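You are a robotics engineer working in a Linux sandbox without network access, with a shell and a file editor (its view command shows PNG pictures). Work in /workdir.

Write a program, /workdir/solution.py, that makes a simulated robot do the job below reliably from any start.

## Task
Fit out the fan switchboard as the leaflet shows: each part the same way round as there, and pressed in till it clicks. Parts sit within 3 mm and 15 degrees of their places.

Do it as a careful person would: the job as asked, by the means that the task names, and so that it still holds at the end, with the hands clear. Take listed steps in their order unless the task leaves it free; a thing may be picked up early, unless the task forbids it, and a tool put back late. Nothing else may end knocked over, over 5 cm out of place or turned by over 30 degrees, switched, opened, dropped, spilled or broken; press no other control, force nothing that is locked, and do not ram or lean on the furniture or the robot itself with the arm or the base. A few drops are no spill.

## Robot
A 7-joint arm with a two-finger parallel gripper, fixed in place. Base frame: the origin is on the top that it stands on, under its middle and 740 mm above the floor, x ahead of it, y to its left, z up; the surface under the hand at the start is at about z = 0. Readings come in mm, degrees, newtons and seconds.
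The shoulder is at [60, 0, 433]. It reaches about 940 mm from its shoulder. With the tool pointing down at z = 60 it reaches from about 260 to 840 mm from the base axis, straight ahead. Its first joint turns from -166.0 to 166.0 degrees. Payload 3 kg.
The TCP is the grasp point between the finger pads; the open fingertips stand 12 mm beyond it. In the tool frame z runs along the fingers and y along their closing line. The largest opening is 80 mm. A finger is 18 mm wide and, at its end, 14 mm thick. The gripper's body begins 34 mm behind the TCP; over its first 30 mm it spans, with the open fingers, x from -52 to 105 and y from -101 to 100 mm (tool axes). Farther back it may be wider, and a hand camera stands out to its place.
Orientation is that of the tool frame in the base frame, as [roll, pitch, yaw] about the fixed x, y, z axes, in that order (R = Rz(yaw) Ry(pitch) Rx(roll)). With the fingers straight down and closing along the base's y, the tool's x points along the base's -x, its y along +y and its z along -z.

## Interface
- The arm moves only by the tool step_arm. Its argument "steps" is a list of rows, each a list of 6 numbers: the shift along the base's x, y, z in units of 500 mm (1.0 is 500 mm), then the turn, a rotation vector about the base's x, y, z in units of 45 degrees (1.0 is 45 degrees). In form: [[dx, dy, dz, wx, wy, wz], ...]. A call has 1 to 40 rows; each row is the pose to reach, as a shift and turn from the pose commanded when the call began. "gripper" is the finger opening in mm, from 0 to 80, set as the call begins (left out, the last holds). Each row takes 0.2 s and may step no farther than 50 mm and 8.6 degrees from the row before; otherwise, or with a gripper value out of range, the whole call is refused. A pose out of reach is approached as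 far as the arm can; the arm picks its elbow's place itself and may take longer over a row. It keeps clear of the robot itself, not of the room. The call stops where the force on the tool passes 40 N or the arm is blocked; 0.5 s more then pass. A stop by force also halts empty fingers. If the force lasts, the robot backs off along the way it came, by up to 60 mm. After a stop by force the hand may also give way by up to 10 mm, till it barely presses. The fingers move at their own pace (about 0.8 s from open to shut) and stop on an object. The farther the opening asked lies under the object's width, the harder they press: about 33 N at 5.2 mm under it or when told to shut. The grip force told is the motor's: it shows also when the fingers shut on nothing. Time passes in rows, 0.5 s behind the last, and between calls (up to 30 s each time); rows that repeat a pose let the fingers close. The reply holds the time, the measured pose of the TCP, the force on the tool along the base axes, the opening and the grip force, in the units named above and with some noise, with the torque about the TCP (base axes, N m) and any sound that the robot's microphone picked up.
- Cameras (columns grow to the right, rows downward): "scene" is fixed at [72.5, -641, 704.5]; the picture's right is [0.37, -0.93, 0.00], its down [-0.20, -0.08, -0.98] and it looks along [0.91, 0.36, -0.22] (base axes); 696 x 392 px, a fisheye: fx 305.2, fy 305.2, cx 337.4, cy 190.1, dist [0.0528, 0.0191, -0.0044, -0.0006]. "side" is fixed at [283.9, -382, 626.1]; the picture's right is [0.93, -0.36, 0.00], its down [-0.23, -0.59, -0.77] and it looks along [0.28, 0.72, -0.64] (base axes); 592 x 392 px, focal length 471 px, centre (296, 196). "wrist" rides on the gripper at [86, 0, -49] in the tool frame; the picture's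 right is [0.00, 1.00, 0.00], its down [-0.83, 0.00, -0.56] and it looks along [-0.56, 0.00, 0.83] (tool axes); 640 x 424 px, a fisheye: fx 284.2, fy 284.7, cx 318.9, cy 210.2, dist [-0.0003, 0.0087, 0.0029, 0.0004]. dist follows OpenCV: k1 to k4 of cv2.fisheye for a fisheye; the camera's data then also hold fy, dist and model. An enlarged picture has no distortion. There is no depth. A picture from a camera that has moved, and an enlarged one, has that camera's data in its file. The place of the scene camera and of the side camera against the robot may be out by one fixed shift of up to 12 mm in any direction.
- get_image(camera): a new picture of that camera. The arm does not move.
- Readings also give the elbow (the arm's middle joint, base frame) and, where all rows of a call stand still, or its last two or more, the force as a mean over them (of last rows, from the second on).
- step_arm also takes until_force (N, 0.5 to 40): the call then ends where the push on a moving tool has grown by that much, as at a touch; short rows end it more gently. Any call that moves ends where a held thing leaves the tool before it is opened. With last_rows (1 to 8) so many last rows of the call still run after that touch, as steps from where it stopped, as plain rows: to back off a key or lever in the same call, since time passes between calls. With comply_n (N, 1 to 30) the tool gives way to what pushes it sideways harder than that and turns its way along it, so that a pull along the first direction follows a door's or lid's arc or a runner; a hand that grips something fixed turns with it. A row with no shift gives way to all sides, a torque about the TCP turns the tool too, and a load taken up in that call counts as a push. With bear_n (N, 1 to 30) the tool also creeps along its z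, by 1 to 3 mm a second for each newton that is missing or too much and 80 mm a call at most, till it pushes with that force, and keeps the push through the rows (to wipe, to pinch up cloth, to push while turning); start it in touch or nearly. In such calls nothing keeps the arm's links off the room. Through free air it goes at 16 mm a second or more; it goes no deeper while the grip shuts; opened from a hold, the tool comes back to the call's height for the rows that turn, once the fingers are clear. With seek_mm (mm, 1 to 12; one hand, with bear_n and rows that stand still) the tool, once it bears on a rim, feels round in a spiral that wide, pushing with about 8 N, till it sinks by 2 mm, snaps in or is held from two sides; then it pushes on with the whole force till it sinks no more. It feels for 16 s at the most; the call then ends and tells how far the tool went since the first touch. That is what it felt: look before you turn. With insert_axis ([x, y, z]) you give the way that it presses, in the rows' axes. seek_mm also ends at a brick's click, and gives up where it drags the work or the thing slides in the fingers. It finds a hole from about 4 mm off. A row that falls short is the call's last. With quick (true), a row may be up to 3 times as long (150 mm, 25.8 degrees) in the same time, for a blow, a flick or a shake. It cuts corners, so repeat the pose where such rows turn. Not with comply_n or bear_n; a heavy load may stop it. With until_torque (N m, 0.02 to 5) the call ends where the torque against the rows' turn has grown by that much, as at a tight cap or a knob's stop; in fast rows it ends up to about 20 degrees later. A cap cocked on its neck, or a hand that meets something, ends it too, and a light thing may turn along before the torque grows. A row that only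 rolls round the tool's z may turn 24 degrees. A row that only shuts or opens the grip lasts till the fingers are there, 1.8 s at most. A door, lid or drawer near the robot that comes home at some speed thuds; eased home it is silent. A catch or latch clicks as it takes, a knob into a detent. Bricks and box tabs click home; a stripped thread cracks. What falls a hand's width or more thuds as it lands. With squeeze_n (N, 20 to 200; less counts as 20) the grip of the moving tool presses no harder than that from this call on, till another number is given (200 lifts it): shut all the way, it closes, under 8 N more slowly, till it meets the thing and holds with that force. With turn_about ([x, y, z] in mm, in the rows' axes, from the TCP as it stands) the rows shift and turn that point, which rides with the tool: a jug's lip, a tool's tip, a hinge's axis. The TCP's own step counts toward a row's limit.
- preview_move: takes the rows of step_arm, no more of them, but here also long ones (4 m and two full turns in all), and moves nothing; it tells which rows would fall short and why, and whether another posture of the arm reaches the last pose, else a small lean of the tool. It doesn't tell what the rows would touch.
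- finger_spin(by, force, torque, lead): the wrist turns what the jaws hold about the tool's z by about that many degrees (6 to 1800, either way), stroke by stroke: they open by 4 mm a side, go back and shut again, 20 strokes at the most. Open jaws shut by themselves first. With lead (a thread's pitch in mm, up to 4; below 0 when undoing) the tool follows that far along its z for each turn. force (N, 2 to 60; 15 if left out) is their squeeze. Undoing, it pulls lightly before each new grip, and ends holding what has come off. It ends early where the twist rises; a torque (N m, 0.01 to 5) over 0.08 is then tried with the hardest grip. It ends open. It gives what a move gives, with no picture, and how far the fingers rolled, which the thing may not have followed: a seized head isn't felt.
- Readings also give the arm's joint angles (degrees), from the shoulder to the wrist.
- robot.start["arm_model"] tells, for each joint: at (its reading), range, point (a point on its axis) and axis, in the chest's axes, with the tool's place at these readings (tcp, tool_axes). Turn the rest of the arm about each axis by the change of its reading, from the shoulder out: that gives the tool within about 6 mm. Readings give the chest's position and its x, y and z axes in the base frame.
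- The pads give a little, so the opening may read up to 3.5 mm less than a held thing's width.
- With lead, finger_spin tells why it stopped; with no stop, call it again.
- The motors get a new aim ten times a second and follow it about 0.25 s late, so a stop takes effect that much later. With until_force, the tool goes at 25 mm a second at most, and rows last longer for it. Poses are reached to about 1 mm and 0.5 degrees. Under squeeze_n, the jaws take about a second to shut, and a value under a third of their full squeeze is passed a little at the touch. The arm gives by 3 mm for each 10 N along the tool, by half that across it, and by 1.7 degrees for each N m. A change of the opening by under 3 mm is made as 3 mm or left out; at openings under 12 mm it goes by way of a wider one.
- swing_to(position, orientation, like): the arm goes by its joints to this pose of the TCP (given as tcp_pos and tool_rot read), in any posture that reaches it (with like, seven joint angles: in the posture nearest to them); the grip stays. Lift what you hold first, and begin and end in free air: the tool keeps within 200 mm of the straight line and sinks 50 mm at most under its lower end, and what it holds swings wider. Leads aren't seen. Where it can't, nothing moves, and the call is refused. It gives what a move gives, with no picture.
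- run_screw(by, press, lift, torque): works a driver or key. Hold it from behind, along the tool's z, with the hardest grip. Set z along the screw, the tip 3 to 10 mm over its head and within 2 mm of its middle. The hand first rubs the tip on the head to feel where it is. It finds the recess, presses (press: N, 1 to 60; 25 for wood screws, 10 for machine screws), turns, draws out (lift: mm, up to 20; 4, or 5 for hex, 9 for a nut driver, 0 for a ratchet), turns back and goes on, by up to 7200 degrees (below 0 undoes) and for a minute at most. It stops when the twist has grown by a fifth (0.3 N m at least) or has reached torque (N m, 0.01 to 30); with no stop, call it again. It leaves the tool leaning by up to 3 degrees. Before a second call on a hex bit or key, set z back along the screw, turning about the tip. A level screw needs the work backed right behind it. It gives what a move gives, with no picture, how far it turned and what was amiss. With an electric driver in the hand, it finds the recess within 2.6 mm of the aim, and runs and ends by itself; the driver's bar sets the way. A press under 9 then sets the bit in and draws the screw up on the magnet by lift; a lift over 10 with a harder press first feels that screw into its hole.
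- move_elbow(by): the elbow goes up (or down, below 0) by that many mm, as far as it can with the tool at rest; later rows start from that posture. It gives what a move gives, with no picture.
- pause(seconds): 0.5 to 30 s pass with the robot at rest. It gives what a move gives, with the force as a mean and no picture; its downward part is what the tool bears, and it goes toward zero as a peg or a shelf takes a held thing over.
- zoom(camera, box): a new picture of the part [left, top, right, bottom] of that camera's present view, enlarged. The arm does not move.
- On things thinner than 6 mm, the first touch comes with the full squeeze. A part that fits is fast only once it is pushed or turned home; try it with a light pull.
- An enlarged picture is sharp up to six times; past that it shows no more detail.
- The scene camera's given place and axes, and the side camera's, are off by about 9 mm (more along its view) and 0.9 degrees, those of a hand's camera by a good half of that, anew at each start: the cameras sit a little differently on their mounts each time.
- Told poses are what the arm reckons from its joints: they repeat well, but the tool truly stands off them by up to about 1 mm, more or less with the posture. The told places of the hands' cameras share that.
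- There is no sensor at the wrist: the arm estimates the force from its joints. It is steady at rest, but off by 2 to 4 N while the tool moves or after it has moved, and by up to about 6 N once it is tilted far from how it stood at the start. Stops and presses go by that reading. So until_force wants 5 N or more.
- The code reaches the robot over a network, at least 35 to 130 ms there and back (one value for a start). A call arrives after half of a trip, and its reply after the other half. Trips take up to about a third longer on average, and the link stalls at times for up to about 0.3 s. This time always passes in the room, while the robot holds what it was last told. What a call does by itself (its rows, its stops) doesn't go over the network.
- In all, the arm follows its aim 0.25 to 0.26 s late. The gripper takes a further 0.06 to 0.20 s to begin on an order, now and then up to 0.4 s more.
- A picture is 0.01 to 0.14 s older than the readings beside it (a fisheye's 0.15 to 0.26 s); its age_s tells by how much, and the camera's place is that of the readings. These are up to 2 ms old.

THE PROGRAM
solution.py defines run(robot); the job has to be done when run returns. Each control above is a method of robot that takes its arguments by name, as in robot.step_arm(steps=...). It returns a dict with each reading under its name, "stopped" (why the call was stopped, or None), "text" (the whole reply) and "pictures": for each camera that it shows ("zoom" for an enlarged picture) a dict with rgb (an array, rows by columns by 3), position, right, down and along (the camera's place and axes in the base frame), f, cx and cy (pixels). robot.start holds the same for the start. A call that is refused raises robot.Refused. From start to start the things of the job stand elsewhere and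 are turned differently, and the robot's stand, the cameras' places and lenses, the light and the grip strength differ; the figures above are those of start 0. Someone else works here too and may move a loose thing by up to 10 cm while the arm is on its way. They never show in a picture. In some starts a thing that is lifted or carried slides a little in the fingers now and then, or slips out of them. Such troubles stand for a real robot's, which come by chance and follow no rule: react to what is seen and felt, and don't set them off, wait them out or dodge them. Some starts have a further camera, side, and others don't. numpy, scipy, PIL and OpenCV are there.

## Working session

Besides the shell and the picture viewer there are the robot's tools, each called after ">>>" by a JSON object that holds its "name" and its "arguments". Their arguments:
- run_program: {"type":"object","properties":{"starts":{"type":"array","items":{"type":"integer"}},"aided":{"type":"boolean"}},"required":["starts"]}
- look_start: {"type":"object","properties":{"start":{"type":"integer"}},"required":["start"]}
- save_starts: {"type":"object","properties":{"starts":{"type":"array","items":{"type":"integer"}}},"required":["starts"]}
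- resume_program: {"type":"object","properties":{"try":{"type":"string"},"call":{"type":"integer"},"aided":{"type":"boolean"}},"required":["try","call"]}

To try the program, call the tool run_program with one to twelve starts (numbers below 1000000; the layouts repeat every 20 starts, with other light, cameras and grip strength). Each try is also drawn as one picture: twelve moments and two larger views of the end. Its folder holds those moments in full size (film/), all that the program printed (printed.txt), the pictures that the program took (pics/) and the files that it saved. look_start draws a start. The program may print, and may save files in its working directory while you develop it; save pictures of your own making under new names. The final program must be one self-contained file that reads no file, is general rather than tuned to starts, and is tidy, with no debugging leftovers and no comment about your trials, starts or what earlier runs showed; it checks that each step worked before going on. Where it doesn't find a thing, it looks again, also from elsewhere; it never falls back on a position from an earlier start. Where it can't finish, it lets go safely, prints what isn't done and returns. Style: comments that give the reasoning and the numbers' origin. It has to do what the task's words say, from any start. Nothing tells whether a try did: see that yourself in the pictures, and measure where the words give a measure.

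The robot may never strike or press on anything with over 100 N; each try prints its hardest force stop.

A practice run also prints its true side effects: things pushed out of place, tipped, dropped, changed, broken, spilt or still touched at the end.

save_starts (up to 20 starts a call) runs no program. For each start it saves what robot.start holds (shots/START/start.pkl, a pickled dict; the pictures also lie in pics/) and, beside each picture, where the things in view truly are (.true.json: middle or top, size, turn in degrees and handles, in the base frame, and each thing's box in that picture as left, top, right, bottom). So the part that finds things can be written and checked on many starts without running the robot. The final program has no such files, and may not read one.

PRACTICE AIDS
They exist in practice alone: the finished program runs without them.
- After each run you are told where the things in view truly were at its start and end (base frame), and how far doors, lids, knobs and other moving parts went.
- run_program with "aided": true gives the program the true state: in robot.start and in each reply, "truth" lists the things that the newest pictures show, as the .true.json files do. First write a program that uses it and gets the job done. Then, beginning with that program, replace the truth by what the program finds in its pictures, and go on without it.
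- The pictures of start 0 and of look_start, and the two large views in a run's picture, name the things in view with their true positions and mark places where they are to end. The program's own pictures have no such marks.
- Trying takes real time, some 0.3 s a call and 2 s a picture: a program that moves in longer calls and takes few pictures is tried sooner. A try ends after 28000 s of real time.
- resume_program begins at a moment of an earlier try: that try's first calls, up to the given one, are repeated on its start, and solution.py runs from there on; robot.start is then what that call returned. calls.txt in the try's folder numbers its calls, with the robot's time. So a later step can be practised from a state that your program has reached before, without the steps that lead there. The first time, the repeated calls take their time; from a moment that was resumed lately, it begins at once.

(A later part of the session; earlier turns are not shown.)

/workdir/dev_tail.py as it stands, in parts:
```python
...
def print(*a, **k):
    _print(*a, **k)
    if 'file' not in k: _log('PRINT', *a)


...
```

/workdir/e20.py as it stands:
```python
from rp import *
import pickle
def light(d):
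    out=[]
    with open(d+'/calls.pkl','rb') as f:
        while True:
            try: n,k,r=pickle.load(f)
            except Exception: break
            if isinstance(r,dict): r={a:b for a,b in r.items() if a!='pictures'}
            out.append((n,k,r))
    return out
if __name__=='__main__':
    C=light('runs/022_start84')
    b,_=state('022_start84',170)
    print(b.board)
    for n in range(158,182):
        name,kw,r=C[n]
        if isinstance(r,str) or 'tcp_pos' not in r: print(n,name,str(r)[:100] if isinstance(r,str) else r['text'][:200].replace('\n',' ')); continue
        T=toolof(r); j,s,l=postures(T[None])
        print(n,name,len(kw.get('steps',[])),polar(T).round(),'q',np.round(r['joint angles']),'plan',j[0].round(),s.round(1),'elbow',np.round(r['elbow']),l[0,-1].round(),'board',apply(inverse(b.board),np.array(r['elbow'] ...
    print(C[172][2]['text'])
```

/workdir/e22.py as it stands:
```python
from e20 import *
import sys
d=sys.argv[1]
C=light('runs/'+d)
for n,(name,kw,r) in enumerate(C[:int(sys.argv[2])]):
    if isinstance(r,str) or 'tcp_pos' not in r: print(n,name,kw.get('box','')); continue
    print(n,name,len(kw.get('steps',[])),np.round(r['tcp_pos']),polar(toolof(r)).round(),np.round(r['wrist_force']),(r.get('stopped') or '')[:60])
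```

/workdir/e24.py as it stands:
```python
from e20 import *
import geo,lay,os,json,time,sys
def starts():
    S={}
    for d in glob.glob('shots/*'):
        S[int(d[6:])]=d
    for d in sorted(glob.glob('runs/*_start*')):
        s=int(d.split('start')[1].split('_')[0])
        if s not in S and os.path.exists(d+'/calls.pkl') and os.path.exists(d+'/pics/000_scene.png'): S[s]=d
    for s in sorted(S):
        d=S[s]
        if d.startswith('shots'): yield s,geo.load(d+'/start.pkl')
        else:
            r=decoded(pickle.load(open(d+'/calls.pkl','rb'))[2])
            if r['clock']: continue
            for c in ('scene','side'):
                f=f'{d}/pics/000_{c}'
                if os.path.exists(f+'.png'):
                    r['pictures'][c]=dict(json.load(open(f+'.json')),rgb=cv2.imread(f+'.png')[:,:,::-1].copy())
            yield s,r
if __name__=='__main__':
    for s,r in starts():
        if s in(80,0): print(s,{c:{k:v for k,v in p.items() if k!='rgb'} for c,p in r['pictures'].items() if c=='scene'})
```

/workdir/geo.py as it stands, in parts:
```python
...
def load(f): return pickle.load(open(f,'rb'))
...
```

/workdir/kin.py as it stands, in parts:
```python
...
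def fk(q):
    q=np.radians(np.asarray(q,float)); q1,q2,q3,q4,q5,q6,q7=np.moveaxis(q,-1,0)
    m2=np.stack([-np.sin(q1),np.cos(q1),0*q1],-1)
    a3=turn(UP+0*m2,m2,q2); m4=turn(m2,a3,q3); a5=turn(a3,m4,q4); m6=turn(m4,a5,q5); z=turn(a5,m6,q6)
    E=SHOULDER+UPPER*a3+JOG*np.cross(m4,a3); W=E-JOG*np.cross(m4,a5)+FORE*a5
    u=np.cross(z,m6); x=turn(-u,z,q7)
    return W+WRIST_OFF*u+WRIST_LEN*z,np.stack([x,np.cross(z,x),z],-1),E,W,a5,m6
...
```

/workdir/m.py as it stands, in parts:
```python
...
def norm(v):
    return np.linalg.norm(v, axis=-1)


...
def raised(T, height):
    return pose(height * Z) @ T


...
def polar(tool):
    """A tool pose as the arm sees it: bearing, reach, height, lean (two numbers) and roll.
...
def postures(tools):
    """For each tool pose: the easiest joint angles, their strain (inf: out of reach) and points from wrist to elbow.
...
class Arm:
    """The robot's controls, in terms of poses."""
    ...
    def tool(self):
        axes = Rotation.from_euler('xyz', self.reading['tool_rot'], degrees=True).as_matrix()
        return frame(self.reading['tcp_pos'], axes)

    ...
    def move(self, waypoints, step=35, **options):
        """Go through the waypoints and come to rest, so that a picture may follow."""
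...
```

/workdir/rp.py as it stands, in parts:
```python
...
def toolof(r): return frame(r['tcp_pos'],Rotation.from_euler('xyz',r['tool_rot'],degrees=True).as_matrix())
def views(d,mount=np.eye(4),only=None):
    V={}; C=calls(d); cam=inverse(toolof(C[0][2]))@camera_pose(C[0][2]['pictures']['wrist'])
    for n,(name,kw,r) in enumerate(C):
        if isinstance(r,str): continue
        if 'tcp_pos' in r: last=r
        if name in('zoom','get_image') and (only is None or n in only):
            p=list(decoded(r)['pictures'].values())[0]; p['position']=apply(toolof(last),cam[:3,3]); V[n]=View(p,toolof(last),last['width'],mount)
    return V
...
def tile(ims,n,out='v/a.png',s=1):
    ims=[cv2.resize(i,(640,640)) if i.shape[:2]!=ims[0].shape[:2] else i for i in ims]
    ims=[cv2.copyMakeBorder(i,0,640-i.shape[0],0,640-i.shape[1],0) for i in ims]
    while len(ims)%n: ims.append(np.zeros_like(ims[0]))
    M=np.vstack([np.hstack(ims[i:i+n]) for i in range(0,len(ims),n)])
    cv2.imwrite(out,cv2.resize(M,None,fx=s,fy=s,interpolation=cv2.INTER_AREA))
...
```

>>> {"name": "run_program", "arguments": {"starts": [144,9,177,197,4,224,7,11,1,204]}}

```text
start 144: the program ran to its end; ended at 168 s after 125 calls; force stops 0; side effects: none; picture: runs/025_start144/film.png
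truly, at the start (base frame, mm): white switch module middle [451.0, -72.0, 11.0], turned 46.0 degrees; white switch module middle [27.0, -199.0, 11.0], turned -127.0 degrees; white switch module middle [425.0, -367.0, 11.0], turned 168.0 degrees; white switch module middle [276.0, -91.0, 11.0], turned 99.0 degrees; red indicator module middle [381.0, -180.0, 11.0], turned -146.0 degrees; ivory fuse holder middle [295.0, -10.0, 11.0], turned -108.0 degrees; cream fan regulator middle [137.0, -665.0, 20.0], turned 69.0 degrees; grey dimmer module middle [455.0, -667.0, 11.0], turned 102.0 degrees; white socket module middle [369.0, -525.0, 15.0], turned 119.0 degrees; green fuse carrier middle [95.0, -384.0, 8.0], turned 29.0 degrees; blue regulator knob middle [252.0, -652.0, 8.0], turned -8.0 degrees; black dimmer knob middle [202.0, -553.0, 8.0], turned 68.0 degrees; leaflet middle [570.0, -341.0, 133.0], turned -91.0 degrees; fan switchboard middle [283.0, -350.0, 23.0], turned -90.0 degrees
truly, at the end (base frame, mm): white switch module middle [451.0, -72.0, 11.0], turned 46.0 degrees; white switch module middle [27.0, -199.0, 11.0], turned -127.0 degrees; white switch module middle [425.0, -367.0, 11.0], turned 168.0 degrees; white switch module middle [276.0, -91.0, 11.0], turned 99.0 degrees; red indicator module middle [381.0, -180.0, 11.0], turned -146.0 degrees; ivory fuse holder middle [295.0, -10.0, 11.0], turned -108.0 degrees; cream fan regulator middle [137.0, -665.0, 20.0], turned 69.0 degrees; grey dimmer module middle [455.0, -667.0, 11.0], turned 102.0 degrees; white socket module middle [369.0, -525.0, 15.0], turned 119.0 degrees; green fuse carrier middle [95.0, -384.0, 8.0], turned 29.0 degrees; blue regulator knob middle [252.0, -652.0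, 8.0], turned -8.0 degrees; black dimmer knob middle [202.0, -553.0, 8.0], turned 68.0 degrees; fan switchboard middle [283.0, -350.0, 23.0], turned -90.0 degrees
survey only: 12 parts, lost []
Not fitted: white switch, white switch, white switch, white switch, red indicator, ivory fuse holder, green fuse carrier, cream fan regulator, grey dimmer, white socket, black dimmer knob, blue regulator knob.
calls 125 cpu 17

start 9: the program ran to its end; ended at 126 s after 74 calls; force stops 0; side effects: none; picture: runs/025_start9/film.png
truly, at the start (base frame, mm): white switch module middle [741.0, 87.0, 11.0], turned 109.0 degrees; white switch module middle [707.0, 232.0, 11.0], turned 64.0 degrees; white switch module middle [703.0, 368.0, 11.0], turned 87.0 degrees; white switch module middle [445.0, 331.0, 11.0], turned 39.0 degrees; red indicator module middle [584.0, 330.0, 11.0], turned -145.0 degrees; ivory fuse holder middle [584.0, 512.0, 11.0], turned 65.0 degrees; cream fan regulator middle [311.0, 264.0, 20.0], turned 89.0 degrees; grey dimmer module middle [255.0, 95.0, 11.0], turned 43.0 degrees; white socket module middle [233.0, 182.0, 15.0], turned 110.0 degrees; green fuse carrier middle [624.0, 97.0, 8.0], turned 4.0 degrees; blue regulator knob middle [442.0, -97.0, 8.0], turned -177.0 degrees; black dimmer knob middle [234.0, -123.0, 8.0], turned -98.0 degrees; leaflet middle [606.0, -144.0, 133.0], turned -135.0 degrees; fan switchboard middle [448.0, 118.0, 23.0], turned -135.0 degrees
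truly, at the end (base frame, mm): white switch module middle [741.0, 87.0, 11.0], turned 109.0 degrees; white switch module middle [707.0, 232.0, 11.0], turned 64.0 degrees; white switch module middle [703.0, 368.0, 11.0], turned 87.0 degrees; white switch module middle [445.0, 331.0, 11.0], turned 39.0 degrees; red indicator module middle [584.0, 330.0, 11.0], turned -145.0 degrees; ivory fuse holder middle [584.0, 512.0, 11.0], turned 65.0 degrees; cream fan regulator middle [311.0, 264.0, 20.0], turned 89.0 degrees; grey dimmer module middle [255.0, 95.0, 11.0], turned 43.0 degrees; white socket module middle [233.0, 182.0, 15.0], turned 110.0 degrees; green fuse carrier middle [624.0, 97.0, 8.0], turned 4.0 degrees; blue regulator knob middle [442.0, -97.0, 8.0], turned -177.0 degrees; black dimmer knob middle [234.0, -123.0, 8.0], turned -98.0 degrees; fan switchboard middle [448.0, 118.0, 23.0], turned -135.0 degrees
survey only: 11 parts, lost ['cream fan regulator']
Not fitted: white switch, white switch, white switch, white switch, red indicator, ivory fuse holder, green fuse carrier, cream fan regulator, grey dimmer, white socket, black dimmer knob, blue regulator knob.
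calls 74 cpu 17

start 177: the program ran to its end; ended at 121 s after 71 calls; force stops 0; side effects: none; picture: runs/025_start177/film.png
truly, at the start (base frame, mm): white switch module middle [59.0, 533.0, 11.0], turned -124.0 degrees; white switch module middle [243.0, 697.0, 11.0], turned 137.0 degrees; white switch module middle [151.0, 627.0, 11.0], turned -82.0 degrees; white switch module middle [321.0, 668.0, 11.0], turned 114.0 degrees; red indicator module middle [328.0, 761.0, 11.0], turned 152.0 degrees; ivory fuse holder middle [86.0, 742.0, 11.0], turned -146.0 degrees; cream fan regulator middle [219.0, 240.0, 20.0], turned -93.0 degrees; grey dimmer module middle [296.0, 178.0, 11.0], turned 168.0 degrees; white socket module middle [55.0, 306.0, 15.0], turned -28.0 degrees; green fuse carrier middle [247.0, 774.0, 8.0], turned 93.0 degrees; blue regulator knob middle [440.0, 125.0, 8.0], turned 129.0 degrees; black dimmer knob middle [44.0, 382.0, 8.0], turned 61.0 degrees; leaflet middle [513.0, 425.0, 133.0], turned -85.0 degrees
truly, at the end (base frame, mm): white switch module middle [59.0, 533.0, 11.0], turned -124.0 degrees; white switch module middle [243.0, 697.0, 11.0], turned 137.0 degrees; white switch module middle [151.0, 627.0, 11.0], turned -82.0 degrees; white switch module middle [321.0, 668.0, 11.0], turned 114.0 degrees; red indicator module middle [328.0, 761.0, 11.0], turned 152.0 degrees; ivory fuse holder middle [86.0, 742.0, 11.0], turned -146.0 degrees; cream fan regulator middle [219.0, 240.0, 20.0], turned -93.0 degrees; grey dimmer module middle [296.0, 178.0, 11.0], turned 168.0 degrees; white socket module middle [55.0, 306.0, 15.0], turned -28.0 degrees; green fuse carrier middle [247.0,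 774.0, 8.0], turned 93.0 degrees; blue regulator knob middle [440.0, 125.0, 8.0], turned 129.0 degrees; black dimmer knob middle [44.0, 382.0, 8.0], turned 61.0 degrees; fan switchboard middle [233.0, 450.0, 23.0], turned -90.0 degrees
survey only: 12 parts, lost []
Not fitted: white switch, white switch, white switch, white switch, red indicator, ivory fuse holder, green fuse carrier, cream fan regulator, grey dimmer, white socket, black dimmer knob, blue regulator knob.
calls 71 cpu 17

start 197: the program ran to its end; ended at 26 s after 69 calls; force stops 0; side effects: none; picture: runs/025_start197/film.png
truly, at the start (base frame, mm): white switch module middle [59.0, 533.0, 11.0], turned -124.0 degrees; white switch module middle [242.0, 697.0, 11.0], turned 137.0 degrees; white switch module middle [151.0, 627.0, 11.0], turned -82.0 degrees; white switch module middle [321.0, 668.0, 11.0], turned 114.0 degrees; red indicator module middle [328.0, 761.0, 11.0], turned 152.0 degrees; ivory fuse holder middle [85.0, 742.0, 11.0], turned -146.0 degrees; cream fan regulator middle [219.0, 240.0, 20.0], turned -93.0 degrees; grey dimmer module middle [296.0, 178.0, 11.0], turned 168.0 degrees; white socket module middle [55.0, 306.0, 15.0], turned -28.0 degrees; green fuse carrier middle [246.0, 775.0, 8.0], turned 93.0 degrees; blue regulator knob middle [440.0, 125.0, 8.0], turned 129.0 degrees; black dimmer knob middle [44.0, 382.0, 8.0], turned 61.0 degrees; fan switchboard middle [233.0, 450.0, 23.0], turned -90.0 degrees
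truly, at the end (base frame, mm): white switch module middle [59.0, 533.0, 11.0], turned -124.0 degrees; white switch module middle [242.0, 697.0, 11.0], turned 137.0 degrees; white switch module middle [151.0, 627.0, 11.0], turned -82.0 degrees; white switch module middle [321.0, 668.0, 11.0], turned 114.0 degrees; red indicator module middle [328.0, 761.0, 11.0], turned 152.0 degrees; ivory fuse holder middle [85.0, 742.0, 11.0], turned -146.0 degrees; cream fan regulator middle [219.0, 240.0, 20.0], turned -93.0 degrees; grey dimmer module middle [296.0, 178.0, 11.0], turned 168.0 degrees; white socket module middle [55.0, 306.0, 15.0], turned -28.0 degrees; green fuse carrier middle [246.0, 775.0, 8.0], turned 93.0 degrees; blue regulator knob middle [440.0, 125.0, 8.0], turned 129.0 degrees; black dimmer knob middle [44.0, 382.0, 8.0], turned 61.0 degrees
Survey: the leaflet is nowhere to be seen.
Survey: the board is nowhere to be seen.
Survey: the board is nowhere to be seen.
Not fitted: white switch, white switch, white switch, white switch, red indicator, ivory fuse holder, green fuse carrier, cream fan regulator, grey dimmer, white socket, black dimmer knob, blue regulator knob.
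calls 69 cpu 2

start 4: the program ran to its end; ended at 115 s after 77 calls; force stops 0; side effects: none; picture: runs/025_start4/film.png
truly, at the start (base frame, mm): white switch module middle [451.0, -72.0, 11.0], turned 46.0 degrees; white switch module middle [27.0, -199.0, 11.0], turned -127.0 degrees; white switch module middle [425.0, -367.0, 11.0], turned 168.0 degrees; white switch module middle [276.0, -91.0, 11.0], turned 99.0 degrees; red indicator module middle [381.0, -179.0, 11.0], turned -145.0 degrees; ivory fuse holder middle [295.0, -10.0, 11.0], turned -108.0 degrees; cream fan regulator middle [138.0, -665.0, 20.0], turned 69.0 degrees; grey dimmer module middle [456.0, -667.0, 11.0], turned 102.0 degrees; white socket module middle [370.0, -525.0, 15.0], turned 119.0 degrees; green fuse carrier middle [95.0, -383.0, 8.0], turned 29.0 degrees; blue regulator knob middle [252.0, -652.0, 8.0], turned -8.0 degrees; black dimmer knob middle [202.0, -553.0, 8.0], turned 68.0 degrees; fan switchboard middle [283.0, -350.0, 23.0], turned -90.0 degrees; red scrap tray middle [253.0, -815.0, 12.0], turned -90.0 degrees
truly, at the end (base frame, mm): white switch module middle [451.0, -72.0, 11.0], turned 46.0 degrees; white switch module middle [27.0, -199.0, 11.0], turned -127.0 degrees; white switch module middle [425.0, -367.0, 11.0], turned 168.0 degrees; white switch module middle [276.0, -91.0, 11.0], turned 99.0 degrees; red indicator module middle [381.0, -179.0, 11.0], turned -145.0 degrees; ivory fuse holder middle [295.0, -10.0, 11.0], turned -108.0 degrees; cream fan regulator middle [138.0, -665.0, 20.0], turned 69.0 degrees; grey dimmer module middle [456.0, -667.0, 11.0], turned 102.0 degrees; white socket module middle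 [370.0, -525.0, 15.0], turned 119.0 degrees; green fuse carrier middle [95.0, -383.0, 8.0], turned 29.0 degrees; blue regulator knob middle [252.0, -652.0, 8.0], turned -8.0 degrees; black dimmer knob middle [202.0, -553.0, 8.0], turned 68.0 degrees; fan switchboard middle [283.0, -350.0, 23.0], turned -90.0 degrees
survey only: 12 parts, lost []
Not fitted: white switch, white switch, white switch, white switch, red indicator, ivory fuse holder, green fuse carrier, cream fan regulator, grey dimmer, white socket, black dimmer knob, blue regulator knob.
calls 77 cpu 17

start 224: the program ran to its end; ended at 122 s after 83 calls; force stops 0; side effects: none; picture: runs/025_start224/film.png
truly, at the start (base frame, mm): white switch module middle [451.0, -72.0, 11.0], turned 46.0 degrees; white switch module middle [27.0, -199.0, 11.0], turned -127.0 degrees; white switch module middle [425.0, -367.0, 11.0], turned 168.0 degrees; white switch module middle [276.0, -91.0, 11.0], turned 99.0 degrees; red indicator module middle [381.0, -179.0, 11.0], turned -145.0 degrees; ivory fuse holder middle [295.0, -10.0, 11.0], turned -108.0 degrees; cream fan regulator middle [138.0, -665.0, 20.0], turned 69.0 degrees; grey dimmer module middle [456.0, -667.0, 11.0], turned 102.0 degrees; white socket module middle [370.0, -525.0, 15.0], turned 119.0 degrees; green fuse carrier middle [95.0, -383.0, 8.0], turned 29.0 degrees; blue regulator knob middle [252.0, -652.0, 8.0], turned -8.0 degrees; black dimmer knob middle [202.0, -553.0, 8.0], turned 68.0 degrees; fan switchboard middle [283.0, -350.0, 23.0], turned -90.0 degrees
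truly, at the end (base frame, mm): white switch module middle [451.0, -72.0, 11.0], turned 46.0 degrees; white switch module middle [27.0, -199.0, 11.0], turned -127.0 degrees; white switch module middle [425.0, -367.0, 11.0], turned 168.0 degrees; white switch module middle [276.0, -91.0, 11.0], turned 99.0 degrees; red indicator module middle [381.0, -179.0, 11.0], turned -145.0 degrees; ivory fuse holder middle [295.0, -10.0, 11.0], turned -108.0 degrees; cream fan regulator middle [138.0, -665.0, 20.0], turned 69.0 degrees; grey dimmer module middle [456.0, -667.0, 11.0], turned 102.0 degrees; white socket module middle [370.0, -525.0, 15.0], turned 119.0 degrees; green fuse carrier middle [95.0, -383.0, 8.0], turned 29.0 degrees; blue regulator knob middle [252.0, -652.0, 8.0], turned -8.0 degrees; black dimmer knob middle [202.0, -553.0, 8.0], turned 68.0 degrees; fan switchboard middle [283.0, -350.0, 23.0], turned -90.0 degrees
survey only: 12 parts, lost []
Not fitted: white switch, white switch, white switch, white switch, red indicator, ivory fuse holder, green fuse carrier, cream fan regulator, grey dimmer, white socket, black dimmer knob, blue regulator knob.
calls 83 cpu 17

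start 7: the program ran to its end; ended at 121 s after 76 calls; force stops 0; side effects: none; picture: runs/025_start7/film.png
truly, at the start (base frame, mm): white switch module middle [717.0, 198.0, 11.0], turned -178.0 degrees; white switch module middle [353.0, 388.0, 11.0], turned -166.0 degrees; white switch module middle [822.0, 365.0, 11.0], turned -78.0 degrees; white switch module middle [516.0, 382.0, 11.0], turned 43.0 degrees; red indicator module middle [338.0, 266.0, 11.0], turned -104.0 degrees; ivory fuse holder middle [688.0, 357.0, 11.0], turned 78.0 degrees; cream fan regulator middle [505.0, -9.0, 20.0], turned 107.0 degrees; grey dimmer module middle [293.0, -19.0, 11.0], turned 141.0 degrees; white socket module middle [412.0, 43.0, 15.0], turned 125.0 degrees; green fuse carrier middle [492.0, 455.0, 8.0], turned 151.0 degrees; blue regulator knob middle [284.0, 145.0, 8.0], turned 87.0 degrees; black dimmer knob middle [211.0, 189.0, 8.0], turned 94.0 degrees
truly, at the end (base frame, mm): white switch module middle [717.0, 198.0, 11.0], turned -178.0 degrees; white switch module middle [353.0, 388.0, 11.0], turned -166.0 degrees; white switch module middle [822.0, 365.0, 11.0], turned -78.0 degrees; white switch module middle [516.0, 382.0, 11.0], turned 43.0 degrees; red indicator module middle [338.0, 266.0, 11.0], turned -104.0 degrees; ivory fuse holder middle [688.0, 357.0, 11.0], turned 78.0 degrees; cream fan regulator middle [505.0, -9.0, 20.0], turned 107.0 degrees; grey dimmer module middle [293.0, -19.0, 11.0], turned 141.0 degrees; white socket module middle [412.0, 43.0, 15.0], turned 125.0 degrees; green fuse carrier middle [492.0, 455.0, 8.0], turned 151.0 degrees; blue regulator knob middle [284.0, 145.0, 8.0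], turned 87.0 degrees; black dimmer knob middle [211.0, 189.0, 8.0], turned 94.0 degrees; fan switchboard middle [518.0, 189.0, 23.0], turned -135.0 degrees
survey only: 12 parts, lost []
Not fitted: white switch, white switch, white switch, white switch, red indicator, ivory fuse holder, green fuse carrier, cream fan regulator, grey dimmer, white socket, black dimmer knob, blue regulator knob.
calls 76 cpu 16

start 11: the program ran to its end; ended at 128 s after 75 calls; force stops 0; side effects: none; picture: runs/025_start11/film.png
truly, at the start (base frame, mm): white switch module middle [619.0, 353.0, 11.0], turned -139.0 degrees; white switch module middle [370.0, 268.0, 11.0], turned 65.0 degrees; white switch module middle [759.0, 445.0, 11.0], turned -107.0 degrees; white switch module middle [430.0, 415.0, 11.0], turned 36.0 degrees; red indicator module middle [663.0, 238.0, 11.0], turned -139.0 degrees; ivory fuse holder middle [659.0, 449.0, 11.0], turned -114.0 degrees; cream fan regulator middle [394.0, -70.0, 20.0], turned -137.0 degrees; grey dimmer module middle [530.0, 30.0, 12.0], turned 121.0 degrees; white socket module middle [269.0, -156.0, 15.0], turned -169.0 degrees; green fuse carrier middle [741.0, 322.0, 8.0], turned -95.0 degrees; blue regulator knob middle [212.0, -16.0, 8.0], turned -118.0 degrees; black dimmer knob middle [401.0, 10.0, 8.0], turned -24.0 degrees
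truly, at the end (base frame, mm): white switch module middle [619.0, 353.0, 11.0], turned -139.0 degrees; white switch module middle [370.0, 268.0, 11.0], turned 65.0 degrees; white switch module middle [759.0, 445.0, 11.0], turned -107.0 degrees; white switch module middle [430.0, 415.0, 11.0], turned 36.0 degrees; red indicator module middle [663.0, 238.0, 11.0], turned -139.0 degrees; ivory fuse holder middle [659.0, 449.0, 11.0], turned -114.0 degrees; cream fan regulator middle [394.0, -70.0, 20.0], turned -137.0 degrees; grey dimmer module middle [530.0, 30.0, 12.0], turned 121.0 degrees; white socket module middle [269.0, -156.0, 15.0], turned -169.0 degrees; green fuse carrier middle [741.0, 322.0, 8.0], turned -95.0 degrees; blue regulator knob middle [212.0, -16.0, 8.0], turned -118.0 degrees; black dimmer knob middle [401.0, 10.0, 8.0], turned -24.0 degrees; fan switchboard middle [483.0, 153.0, 23.0], turned -135.0 degrees
survey only: 12 parts, lost []
Not fitted: white switch, white switch, white switch, white switch, red indicator, ivory fuse holder, green fuse carrier, cream fan regulator, grey dimmer, white socket, black dimmer knob, blue regulator knob.
calls 75 cpu 16

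start 1: the program ran to its end; ended at 125 s after 78 calls; force stops 0; side effects: none; picture: runs/025_start1/film.png
truly, at the start (base frame, mm): white switch module middle [294.0, 187.0, 11.0], turned 58.0 degrees; white switch module middle [458.0, 388.0, 11.0], turned -138.0 degrees; white switch module middle [726.0, 268.0, 11.0], turned -163.0 degrees; white switch module middle [569.0, 394.0, 11.0], turned -27.0 degrees; red indicator module middle [657.0, 469.0, 11.0], turned 45.0 degrees; ivory fuse holder middle [679.0, 337.0, 11.0], turned 11.0 degrees; cream fan regulator middle [651.0, 120.0, 20.0], turned -32.0 degrees; grey dimmer module middle [462.0, -64.0, 11.0], turned -34.0 degrees; white socket module middle [414.0, 315.0, 15.0], turned -37.0 degrees; green fuse carrier middle [827.0, 342.0, 8.0], turned 75.0 degrees; blue regulator knob middle [367.0, 251.0, 8.0], turned 15.0 degrees; black dimmer knob middle [560.0, 8.0, 8.0], turned -22.0 degrees; fan switchboard middle [518.0, 189.0, 23.0], turned -135.0 degrees
truly, at the end (base frame, mm): white switch module middle [294.0, 187.0, 11.0], turned 58.0 degrees; white switch module middle [458.0, 388.0, 11.0], turned -138.0 degrees; white switch module middle [726.0, 268.0, 11.0], turned -163.0 degrees; white switch module middle [569.0, 394.0, 11.0], turned -27.0 degrees; red indicator module middle [657.0, 469.0, 11.0], turned 45.0 degrees; ivory fuse holder middle [679.0, 337.0, 11.0], turned 11.0 degrees; cream fan regulator middle [651.0, 120.0, 20.0], turned -32.0 degrees; grey dimmer module middle [462.0, -64.0, 11.0], turned -34.0 degrees; white socket module middle [414.0, 315.0, 15.0], turned -37.0 degrees; green fuse carrier middle [827.0, 342.0, 8.0], turned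 75.0 degrees; blue regulator knob middle [367.0, 251.0, 8.0], turned 15.0 degrees; black dimmer knob middle [560.0, 8.0, 8.0], turned -22.0 degrees; fan switchboard middle [518.0, 189.0, 23.0], turned -135.0 degrees
survey only: 12 parts, lost []
Not fitted: white switch, white switch, white switch, white switch, red indicator, ivory fuse holder, green fuse carrier, cream fan regulator, grey dimmer, white socket, black dimmer knob, blue regulator knob.
calls 78 cpu 19

start 204: the program ran to its end; ended at 167 s after 128 calls; force stops 0; side effects: none; picture: runs/025_start204/film.png
truly, at the start (base frame, mm): white switch module middle [451.0, -72.0, 11.0], turned 46.0 degrees; white switch module middle [27.0, -199.0, 11.0], turned -127.0 degrees; white switch module middle [425.0, -367.0, 11.0], turned 168.0 degrees; white switch module middle [276.0, -91.0, 11.0], turned 99.0 degrees; red indicator module middle [381.0, -179.0, 11.0], turned -145.0 degrees; ivory fuse holder middle [295.0, -10.0, 11.0], turned -108.0 degrees; cream fan regulator middle [138.0, -665.0, 20.0], turned 69.0 degrees; grey dimmer module middle [456.0, -667.0, 11.0], turned 102.0 degrees; white socket module middle [370.0, -525.0, 15.0], turned 119.0 degrees; green fuse carrier middle [95.0, -383.0, 8.0], turned 29.0 degrees; blue regulator knob middle [252.0, -652.0, 8.0], turned -8.0 degrees; black dimmer knob middle [202.0, -553.0, 8.0], turned 68.0 degrees; leaflet middle [570.0, -340.0, 133.0], turned -91.0 degrees; fan switchboard middle [283.0, -350.0, 23.0], turned -90.0 degrees
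truly, at the end (base frame, mm): white switch module middle [451.0, -72.0, 11.0], turned 46.0 degrees; white switch module middle [27.0, -199.0, 11.0], turned -127.0 degrees; white switch module middle [425.0, -367.0, 11.0], turned 168.0 degrees; white switch module middle [276.0, -91.0, 11.0], turned 99.0 degrees; red indicator module middle [381.0, -179.0, 11.0], turned -145.0 degrees; ivory fuse holder middle [295.0, -10.0, 11.0], turned -108.0 degrees; cream fan regulator middle [138.0, -665.0, 20.0], turned 69.0 degrees; grey dimmer module middle [456.0, -667.0, 11.0], turned 102.0 degrees; white socket module middle [370.0, -525.0, 15.0], turned 119.0 degrees; green fuse carrier middle [95.0, -383.0, 8.0], turned 29.0 degrees; blue regulator knob middle [252.0, -652.0, 8.0], turned -8.0 degrees; black dimmer knob middle [202.0, -553.0, 8.0], turned 68.0 degrees; fan switchboard middle [283.0, -350.0, 23.0], turned -90.0 degrees
survey only: 12 parts, lost []
Not fitted: white switch, white switch, white switch, white switch, red indicator, ivory fuse holder, green fuse carrier, cream fan regulator, grey dimmer, white socket, black dimmer knob, blue regulator knob.
calls 128 cpu 18
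```

```bash
cd /workdir && python e22.py 025_start197 70 | cut -c1-110 | head -48; cat runs/025_start197/log.txt | cut -c1-200 | head -20; grep -n "def find_leaflet" -A25 src/s3_vision.py; python - <<'EOF'
from rp import *
V=views('025_start197'); print(list(V))
tile([v.picture['rgb'][:,:,::-1] for v in list(V.values())[:12]],4,s=0.5)
EOF
```

```text
0 start 0 [-96. 322. 275.] [116. 357. 275.   0.   0. 116.] [0. 0. 0.] 
1 preview_move 
2 step_arm 13 [-102.  334.  290.] [116. 372. 290.   0.   0.  77.] [ 1. -0. -1.] 
3 step_arm 2 [-102.  334.  350.] [116. 371. 350.   0.  -0.  77.] [ 1.  0. -1.] 
4 swing_to 
5 preview_move 
6 step_arm 12 [-108.  348.  305.] [116. 386. 305.  -0.  -0.  39.] [ 1.  0. -1.] 
7 step_arm 2 [-109.  347.  365.] [116. 386. 365.  -0.  -0.  39.] [ 2.  0. -1.] 
8 swing_to 
9 preview_move 
10 step_arm 12 [-114.  361.  320.] [116. 401. 320.  -0.   0.   0.] [ 1.  0. -1.] 
11 step_arm 2 [-113.  360.  380.] [116. 400. 380.  -0.  -0.  -0.] [ 0.  1. -2.] 
12 swing_to 
13 step_arm 3 [-115.  360.  320.] [116. 400. 320.   0.   0.  -0.] [ 1.  0. -1.] 
14 get_image 
15 zoom [0, 0, 216, 216]
16 preview_move 
17 preview_move 
18 preview_move 
19 preview_move 
20 preview_move 
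21 preview_move 
22 preview_move 
23 preview_move 
24 preview_move 
25 preview_move 
26 preview_move 
27 preview_move 
28 preview_move 
29 preview_move 
30 preview_move 
31 preview_move 
32 preview_move 
33 preview_move 
34 preview_move 
35 preview_move 
36 preview_move 
37 preview_move 
38 preview_move 
39 step_arm 23 [ -6. 491. 341.] [ 98. 496. 341.  -0.   0.  58.] [ 0.  1. -2.] 
40 step_arm 2 [ -6. 491. 402.] [ 98. 495. 402.  -0.   0.  58.] [ 0.  1. -1.] 
41 swing_to 
42 preview_move 
43 preview_move 
44 preview_move 
45 preview_move 
46 preview_move 
47 preview_move 
      REFUSED 4 swing_to it found no way there; nothing moved
      REFUSED 8 swing_to it found no way there; nothing moved
      REFUSED 12 swing_to it found no way there; nothing moved
      PREVIEW 16 (row 6: the arm would meet the robot's body; short by 17.0 mm and 7.0 degrees; another posture of the arm reaches the last pose)
      PREVIEW 17 (row 6: the arm would meet the robot's body; short by 16.0 mm and 7.0 degrees; another posture of the arm reaches the last pose)
      PREVIEW 18 (row 6: the arm would meet the robot's body; short by 8.0 mm and 4.0 degrees; another posture of the arm reaches the last pose)
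      PREVIEW 19 (row 6: the arm would meet the robot's body; short by 7.0 mm and 3.0 degrees; another posture of the arm reaches the last pose)
      PREVIEW 20 (row 5: the arm would meet the robot's body; short by 10.0 mm and 4.0 degrees; another posture of the arm reaches the last pose)
      PREVIEW 21 (row 5: the arm would meet the robot's body; short by 10.0 mm and 4.0 degrees; another posture of the arm reaches the last pose)
      PREVIEW 22 (row 4: the arm would meet the robot's body; short by 7.0 mm and 2.0 degrees; another posture of the arm reaches the last pose)
      PREVIEW 23 (row 4: the arm would meet the robot's body; short by 7.0 mm and 2.0 degrees; another posture of the arm reaches the last pose)
      PREVIEW 24 (row 4: the arm would meet the robot's body; short by 9.0 mm and 2.0 degrees; another posture of the arm reaches the last pose)
      PREVIEW 25 (row 4: the arm would meet the robot's body; short by 9.0 mm and 2.0 degrees; another posture of the arm reaches the last pose)
      PREVIEW 26 (row 4: the arm would meet the robot's body; short by 7.0 mm and 2.0 degrees; another posture of the arm reaches the last pose)
      PREVIEW 27 (row 4: the arm would meet the robot's body; short by 7.0 mm and 2.0 degrees; another posture of the arm reaches the last pose)
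      PREVIEW 28 (row 4: the arm would meet the robot's body; short by 19.0 mm and 3.0 degrees; another posture of the arm reaches the last pose)
      PREVIEW 29 (row 4: the arm would meet the robot's body; short by 19.0 mm and 3.0 degrees; another posture of the arm reaches the last pose)
      PREVIEW 30 (row 5: the arm would meet the robot's body; short by 10.0 mm and 4.0 degrees; another posture of the arm reaches the last pose)
      PREVIEW 31 (row 5: the arm would meet the robot's body; short by 10.0 mm and 4.0 degrees; another posture of the arm reaches the last pose)
      PREVIEW 32 (row 7: the arm would meet the robot's body; short by 15.0 mm and 7.0 degrees; another posture of the arm reaches the last pose)
445:def find_leaflet(view, board):
446-    """The leaflet's pose, from its pale rim against the table behind the board; None if not seen."""
447-    half, slope = LEAFLET_WIDTH / 2, LEAFLET_SLOPE
448-    front, side = np.linspace(-half + 8, half - 8, 24), np.linspace(8, 50, 6)
449-    paper = np.array([(x, 3, 3 * slope) for x in front]
450-                     + [(s * (half - 5), y, y * slope) for s in (-1, 1) for y in side])
451-    table = np.array([(x, -6, 0) for x in front] + [(s * (half + 8), y, 0) for s in (-1, 1) for y in side - 12])
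452-    trials = np.array([board @ pose((x, y, 0), yaw * Z)
453-                       for x in range(-160, 161, 8) for y in range(140, 270, 3) for yaw in range(-12, 13, 2)])
454-    on_paper = view.shades(apply(trials, paper))
455-    pale = np.minimum(misfit(on_paper, 'table'), (on_paper[..., 0] / 0.25).clip(0, 1))
456-    scores = pale.mean(1) - misfit(view.shades(apply(trials, table)), 'table').mean(1)
457-    if scores.max() < 0.5:
458-        return None
459-    best = trials[scores > scores.max() - 0.03]
460-    return frame(best[:, :3, 3].mean(0), Rotation.from_matrix(best[:, :3, :3]).mean().as_matrix())
461-
462-
[14, 15]
```

View /workdir/v/a.png

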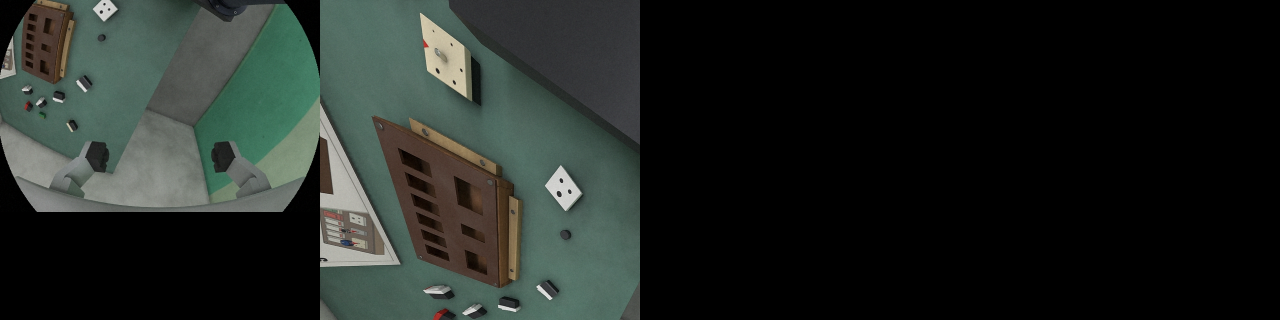

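```bash
cd /workdir; cat > e28.py <<'EOF'
from e20 import *
import sys
C=light('runs/'+sys.argv[1])
for n,(name,kw,r) in enumerate(C[:int(sys.argv[2])]):
    if isinstance(r,str): print(n,name,np.round(kw.get('like')),r); continue
    if 'tcp_pos' not in r: continue
    T=toolof(r); j,s,l=postures(T[None])
    print(n,name,polar(T).round(),'q',np.round(r['joint angles']),'plan',j[0].round(),s.round(1),'elbow',np.round(r['elbow']))
EOF
python e28.py 025_start197 70; cat > e29.py <<'EOF'
from e24 import *
out=[]
for s,r in starts():
    T=toolof(r); j,st,l=postures(T[None]); q=np.array(r['joint angles'])
    out.append((round(abs(q-j[0]).max()),s,polar(T).round()[[0,1,2,5]].tolist(),q.round().tolist(),j[0].round().tolist()))
for o in sorted(out)[::-1][:16]: print(*o)
EOF
python e29.py
```

```text
0 start [116. 357. 275.   0.   0. 116.] q [ 48. -48.  76. 158.  60.  56.  74.] plan [ 98. -17.  20. 163.  11.  33. 108.] [0.6] elbow [-146. -112.  661.]
2 step_arm [116. 372. 290.   0.   0.  77.] q [ 48. -44.  73. 156.  54.  55.  38.] plan [117. -16.  -1. 160.  -0.  36.  77.] [0.] elbow [-133. -100.  677.]
3 step_arm [116. 371. 350.   0.  -0.  77.] q [ 53. -49.  62. 153.  48.  65.  41.] plan [117. -25.  -1. 157.  -0.  48.  77.] [0.] elbow [-127. -129.  668.]
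4 swing_to [117. -24.  -1. 157.  -0.  48.  77.] it found no way there; nothing moved
6 step_arm [116. 386. 305.  -0.  -0.  39.] q [ 46. -47.  73. 153.  54.  59.  -1.] plan [115. -16.   1. 157.   0.  39.  39.] [0.] elbow [-145.  -99.  667.]
7 step_arm [116. 386. 365.  -0.  -0.  39.] q [ 50. -50.  63. 150.  48.  68.   2.] plan [115. -23.   1. 153.   0.  50.  39.] [0.] elbow [-137. -122.  663.]
8 swing_to [115. -23.   1. 153.   0.  50.  39.] it found no way there; nothing moved
10 step_arm [116. 401. 320.  -0.   0.   0.] q [ 43. -49.  73. 149.  54.  63. -39.] plan [115. -15.   1. 154.   0.  42.   0.] [0.] elbow [-157.  -94.  658.]
11 step_arm [116. 400. 380.  -0.  -0.  -0.] q [ 46. -52.  64. 146.  48.  72. -38.] plan [115. -22.   1. 150.   0.  52.  -0.] [0.] elbow [-151. -112.  655.]
12 swing_to [115. -22.   1. 150.   0.  52.   0.] it found no way there; nothing moved
13 step_arm [116. 400. 320.   0.   0.  -0.] q [ 43. -49.  73. 149.  54.  63. -40.] plan [117. -15.  -1. 154.  -0.  42.  -0.] [0.] elbow [-156.  -94.  659.]
39 step_arm [ 98. 496. 341.  -0.   0.  58.] q [ -2. -86.  76. 128.  78.  98.  10.] plan [ 97.  -2.   1. 135.   0.  47.  58.] [0.] elbow [-251.   88.  477.]
40 step_arm [ 98. 495. 402.  -0.   0.  58.] q [ -4. -85.  69. 124.  73. 104.  10.] plan [ 97.  -7.   0. 131.   0.  56.  58.] [0.] elbow [-246.   97.  492.]
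41 swing_to [ 97.  -7.   0. 131.   0.  56.  58.] it found no way there; nothing moved
55 197 [116.0, 357.0, 275.0, 116.0] [48.0, -48.0, 76.0, 158.0, 60.0, 56.0, 74.0] [98.0, -17.0, 20.0, 163.0, 11.0, 33.0, 108.0]
51 57 [105.0, 497.0, 353.0, 105.0] [55.0, -5.0, 50.0, 134.0, 5.0, 49.0, 102.0] [105.0, -3.0, -0.0, 134.0, -0.0, 49.0, 105.0]
50 34 [-8.0, 426.0, 266.0, -8.0] [40.0, -5.0, -50.0, 151.0, -8.0, 33.0, -3.0] [-8.0, -3.0, -0.0, 151.0, -0.0, 32.0, -8.0]
49 160 [-8.0, 426.0, 266.0, -8.0] [40.0, -5.0, -49.0, 151.0, -8.0, 32.0, -2.0] [-8.0, -4.0, -0.0, 151.0, -0.0, 32.0, -8.0]
48 55 [-34.0, 434.0, 349.0, -34.0] [14.0, -19.0, -48.0, 146.0, -19.0, 49.0, -20.0] [-34.0, -13.0, -0.0, 146.0, -0.0, 47.0, -34.0]
44 152 [-17.0, 427.0, 304.0, -17.0] [26.0, -12.0, -44.0, 150.0, -13.0, 40.0, -8.0] [-17.0, -9.0, 0.0, 150.0, 0.0, 39.0, -17.0]
43 68 [-17.0, 424.0, 290.0, -17.0] [25.0, -10.0, -43.0, 151.0, -11.0, 37.0, -9.0] [-17.0, -7.0, -0.0, 151.0, -0.0, 36.0, -17.0]
42 163 [97.0, 406.0, 304.0, 97.0] [56.0, -16.0, 42.0, 153.0, 17.0, 40.0, 84.0] [97.0, -12.0, 0.0, 154.0, 0.0, 39.0, 97.0]
41 50 [-25.0, 434.0, 346.0, -25.0] [16.0, -16.0, -41.0, 146.0, -14.0, 47.0, -14.0] [-25.0, -12.0, -1.0, 146.0, -0.0, 46.0, -25.0]
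38 12 [-21.0, 433.0, 350.0, -21.0] [17.0, -17.0, -38.0, 146.0, -14.0, 48.0, -10.0] [-21.0, -13.0, 0.0, 146.0, 0.0, 47.0, -21.0]
38 9 [-28.0, 491.0, 257.0, -28.0] [-67.0, 9.0, 38.0, 139.0, -10.0, 34.0, -21.0] [-28.0, 7.0, 0.0, 139.0, -0.0, 34.0, -28.0]
36 144 [-18.0, 427.0, 315.0, -18.0] [17.0, -12.0, -35.0, 149.0, -11.0, 42.0, -10.0] [-18.0, -10.0, 0.0, 149.0, 0.0, 41.0, -18.0]
36 87 [-21.0, 429.0, 328.0, -21.0] [14.0, -14.0, -36.0, 148.0, -12.0, 44.0, -12.0] [-21.0, -12.0, -0.0, 148.0, -0.0, 43.0, -21.0]
23 82 [-16.0, 427.0, 342.0, -16.0] [8.0, -14.0, -23.0, 148.0, -8.0, 46.0, -10.0] [-16.0, -13.0, 0.0, 148.0, 0.0, 46.0, -16.0]
20 88 [-14.0, 397.0, 306.0, -14.0] [5.0, -15.0, -20.0, 155.0, -8.0, 39.0, -8.0] [-14.0, -14.0, -0.0, 155.0, -0.0, 39.0, -14.0]
16 83 [87.0, 426.0, 288.0, 87.0] [71.0, -7.0, 16.0, 150.0, 3.0, 36.0, 84.0] [87.0, -7.0, -0.0, 151.0, -0.0, 36.0, 87.0]
```

```bash
cd /workdir && grep -c REFUSED runs/02[0-3]_*/log.txt | grep -v ':0'; grep -h REFUSED runs/02[0-3]_*/log.txt | cut -c1-120 | head; cat > e30.py <<'EOF'
from e20 import *
import geo
AM=geo.load('shots/0/start.pkl')['arm_model']
print(AM if len(str(AM))<1500 else str(AM)[:1500])
EOF
python e30.py; sed -n 1,30p kin.py
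```

```text
runs/021_start60/log.txt:5
      REFUSED 1319 swing_to it found no way there; nothing moved
      REFUSED 1818 swing_to it found no way there; nothing moved
      REFUSED 2526 swing_to it found no way there; nothing moved
      REFUSED 2689 swing_to it found no way there; nothing moved
      REFUSED 3554 swing_to it found no way there; nothing moved
{'at': [65.26, -18.87, 1.54, 153.4, 0.67, 45.43, 66.28], 'range': [[-164.0, 164.0], [-99.0, 99.0], [-164.0, 164.0], [6.0, 174.0], [-164.0, 164.0], [-33.0, 179.0], [-209.0, 119.0]], 'point': [[60.0, 0.0, 0.0], [60.0, 0.0, 0.0], [17.2, -92.8, 299.0], [47.9, -21.0, 325.7], [180.6, 282.8, 115.2], [180.6, 282.8, 115.2], [216.1, 363.4, 8.3]], 'axis': [[0.0, 0.0, 1.0], [-0.9082, 0.4184, 0.0], [-0.1354, -0.2938, 0.9462], [-0.9186, 0.3952, -0.0087], [0.2873, 0.6524, -0.7013], [-0.9153, 0.4027, -0.0004], [0.0006, 0.0005, -1.0]], 'slides': [False, False, False, False, False, False, False], 'tcp': [216.1, 363.5, -91.7], 'tool_axes': [[-1.0, 0.0005, -0.0006], [0.0005, 1.0, 0.0005], [0.0006, 0.0005, -1.0]]}
import numpy as np
SHOULDER=np.array([60.,0,433]); UPPER,FORE,JOG,WRIST_OFF,WRIST_LEN=316.,384.,82.5,88.,207.
QLIM=np.array([[-164,164],[-99,99],[-164,164],[6,174],[-164,164],[-33,179],[-209,119.]])
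def dot(a,b): return np.sum(a*b,-1)
def turn(v,axis,ang):
    c,s=np.cos(ang)[...,None],np.sin(ang)[...,None]
    return v*c+np.cross(axis,v)*s+axis*dot(axis,v)[...,None]*(1-c)
def angle_about(a,b,axis): return np.arctan2(dot(np.cross(a,b),axis),dot(a,b))
UP=np.array([0,0,1.])
def fk(q):
    q=np.radians(np.asarray(q,float)); q1,q2,q3,q4,q5,q6,q7=np.moveaxis(q,-1,0)
    m2=np.stack([-np.sin(q1),np.cos(q1),0*q1],-1)
    a3=turn(UP+0*m2,m2,q2); m4=turn(m2,a3,q3); a5=turn(a3,m4,q4); m6=turn(m4,a5,q5); z=turn(a5,m6,q6)
    E=SHOULDER+UPPER*a3+JOG*np.cross(m4,a3); W=E-JOG*np.cross(m4,a5)+FORE*a5
    u=np.cross(z,m6); x=turn(-u,z,q7)
    return W+WRIST_OFF*u+WRIST_LEN*z,np.stack([x,np.cross(z,x),z],-1),E,W,a5,m6
def ik_all(p,R,step=4):
    q7=np.radians(np.repeat(np.arange(QLIM[6,0],QLIM[6,1],step),2)); br=np.resize([1,-1],len(q7))
    x,y,z=(R[...,None,:,k] for k in range(3))
    u=y*np.sin(q7)[:,None]-x*np.cos(q7)[:,None]; m6=np.cross(u,z)
    d=p[...,None,:]-WRIST_LEN*z-WRIST_OFF*u-SHOULDER; L=np.linalg.norm(d,axis=-1); d=d/L[...,None]
    lu,lf=np.hypot(UPPER,JOG),np.hypot(FORE,JOG); ou,of=np.arctan2(JOG,UPPER),np.arctan2(JOG,FORE)
    with np.errstate(invalid='ignore'):
        q4=np.arccos((L*L-lu*lu-lf*lf)/(2*lu*lf))+ou+of
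        beta=np.arccos((L*L+lf*lf-lu*lu)/(2*L*lf))+of
        A,B=dot(z,d),dot(u,d)
        q6=np.arctan2(B,A)+br*np.arccos(np.cos(beta)/np.hypot(A,B))
    q6=(q6+np.pi/2)%(2*np.pi)-np.pi/2
    a5=z*np.cos(q6)[...,None]+u*np.sin(q6)[...,None]
    m4=np.cross(d,a5)/np.sin(beta)[...,None]; a3=turn(a5,m4,-q4)
```

```bash
cd /workdir && cat > e31.py <<'EOF'
from e20 import *
import kin
def sag(a,b):
    q=np.linspace(a,b,21); p=kin.fk(q)[0]; return (p[0,2]-p[:,2]).max().round(), norm(p-p[0]).max().round()
for d in ['025_start197','021_start60','023_start104','022_start87']:
    C=light('runs/'+d); ok=[]
    for n,(name,kw,r) in enumerate(C):
        if name=='swing_to':
            a=np.array(last['joint angles']); b=np.array(kw['like'])
            if isinstance(r,str): print(d,n,'REFUSED',a.round(),b.round(),abs(a-b).max().round(),sag(a,b))
            else: ok.append((*sag(a,b),abs(a-b).max().round()))
        if isinstance(r,dict) and 'joint angles' in r: last=r
    if ok: print(d,len(ok),np.array(sorted(ok)[-6:]).tolist(), 'max excess over drift^2/85', max(o[0]-o[2]**2/85 for o in ok))
EOF
python e31.py
```

```text
025_start197 4 REFUSED [ 53. -49.  62. 153.  48.  65.  41.] [117. -24.  -1. 157.  -0.  48.  77.] 63.0 (np.float64(0.0), np.float64(49.0))
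025_start197 8 REFUSED [ 50. -50.  63. 150.  48.  68.   2.] [115. -23.   1. 153.   0.  50.  39.] 65.0 (np.float64(0.0), np.float64(55.0))
025_start197 12 REFUSED [ 46. -52.  64. 146.  48.  72. -38.] [115. -22.   1. 150.   0.  52.   0.] 69.0 (np.float64(1.0), np.float64(64.0))
025_start197 41 REFUSED [ -4. -85.  69. 124.  73. 104.  10.] [ 97.  -7.   0. 131.   0.  56.  58.] 101.0 (np.float64(0.0), np.float64(228.0))
021_start60 1319 REFUSED [   8.  -57.  -25.  167.  -22.   68. -132.] [ -17.  -52.   -0.  168.   -0.   64. -151.] 25.0 (np.float64(0.0), np.float64(6.0))
021_start60 1818 REFUSED [   7.  -56.  -24.  167.  -21.   68. -133.] [ -17.  -52.    0.  168.    0.   64. -151.] 24.0 (np.float64(0.0), np.float64(5.0))
021_start60 2526 REFUSED [   3.  -55.  -20.  168.  -18.   67. -136.] [ -17.  -52.    0.  168.    0.   64. -152.] 21.0 (np.float64(0.0), np.float64(4.0))
021_start60 2689 REFUSED [   4.  -57.  -18.  162.  -16.   75. -137.] [ -17.  -55.   -0.  162.    0.   72. -152.] 21.0 (np.float64(0.0), np.float64(4.0))
021_start60 3554 REFUSED [   4.  -55.  -22.  168.  -19.   67. -136.] [ -17.  -52.   -0.  168.   -0.   64. -152.] 21.0 (np.float64(0.0), np.float64(4.0))
021_start60 231 [[15.0, 16.0, 32.0], [17.0, 19.0, 38.0], [19.0, 20.0, 36.0], [21.0, 23.0, 38.0], [23.0, 25.0, 45.0], [24.0, 26.0, 46.0]] max excess over drift^2/85 4.011764705882353
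023_start104 51 [[9.0, 12.0, 42.0], [10.0, 13.0, 34.0], [12.0, 16.0, 29.0], [13.0, 15.0, 35.0], [15.0, 20.0, 48.0], [15.0, 21.0, 33.0]] max excess over drift^2/85 2.1882352941176464
022_start87 53 [[11.0, 13.0, 39.0], [12.0, 15.0, 40.0], [14.0, 18.0, 47.0], [14.0, 19.0, 48.0], [15.0, 19.0, 40.0], [24.0, 31.0, 43.0]] max excess over drift^2/85 2.247058823529411
```

```bash
cd /workdir && cat m.py > solution.py && cat >> solution.py <<'EOF'

def run(robot):
    np.set_printoptions(suppress=True, precision=0)
    arm = Arm(robot)
    arm.move([raised(arm.tool, 60)])
    def swing(like, label):
        try:
            arm.reading = robot.swing_to(position=arm.reading['tcp_pos'], orientation=arm.reading['tool_rot'], like=list(map(float, like)))
            print(label, 'like', np.round(like), '->', np.round(arm.reading['joint angles']), np.round(arm.reading['tcp_pos']), arm.reading['clock'])
            return True
        except robot.Refused as e:
            print(label, 'like', np.round(like), 'REFUSED', e)
    goal = postures(arm.tool[None])[0][0]
    print(np.round(arm.reading['joint angles']), goal)
    for share in (0.25, 0.33, 0.5, 1):
        q = np.array(arm.reading['joint angles'])
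        swing(q + (goal - q) * share, share)
    for by in (40, 60):
        try:
            arm.reading = robot.move_elbow(by=by); print('elbow', np.round(arm.reading['joint angles']), arm.reading['elbow'], np.round(arm.reading['tcp_pos']))
        except robot.Refused as e: print(e)
    swing(goal, 'end')
EOF
```

```text
(no output)
```

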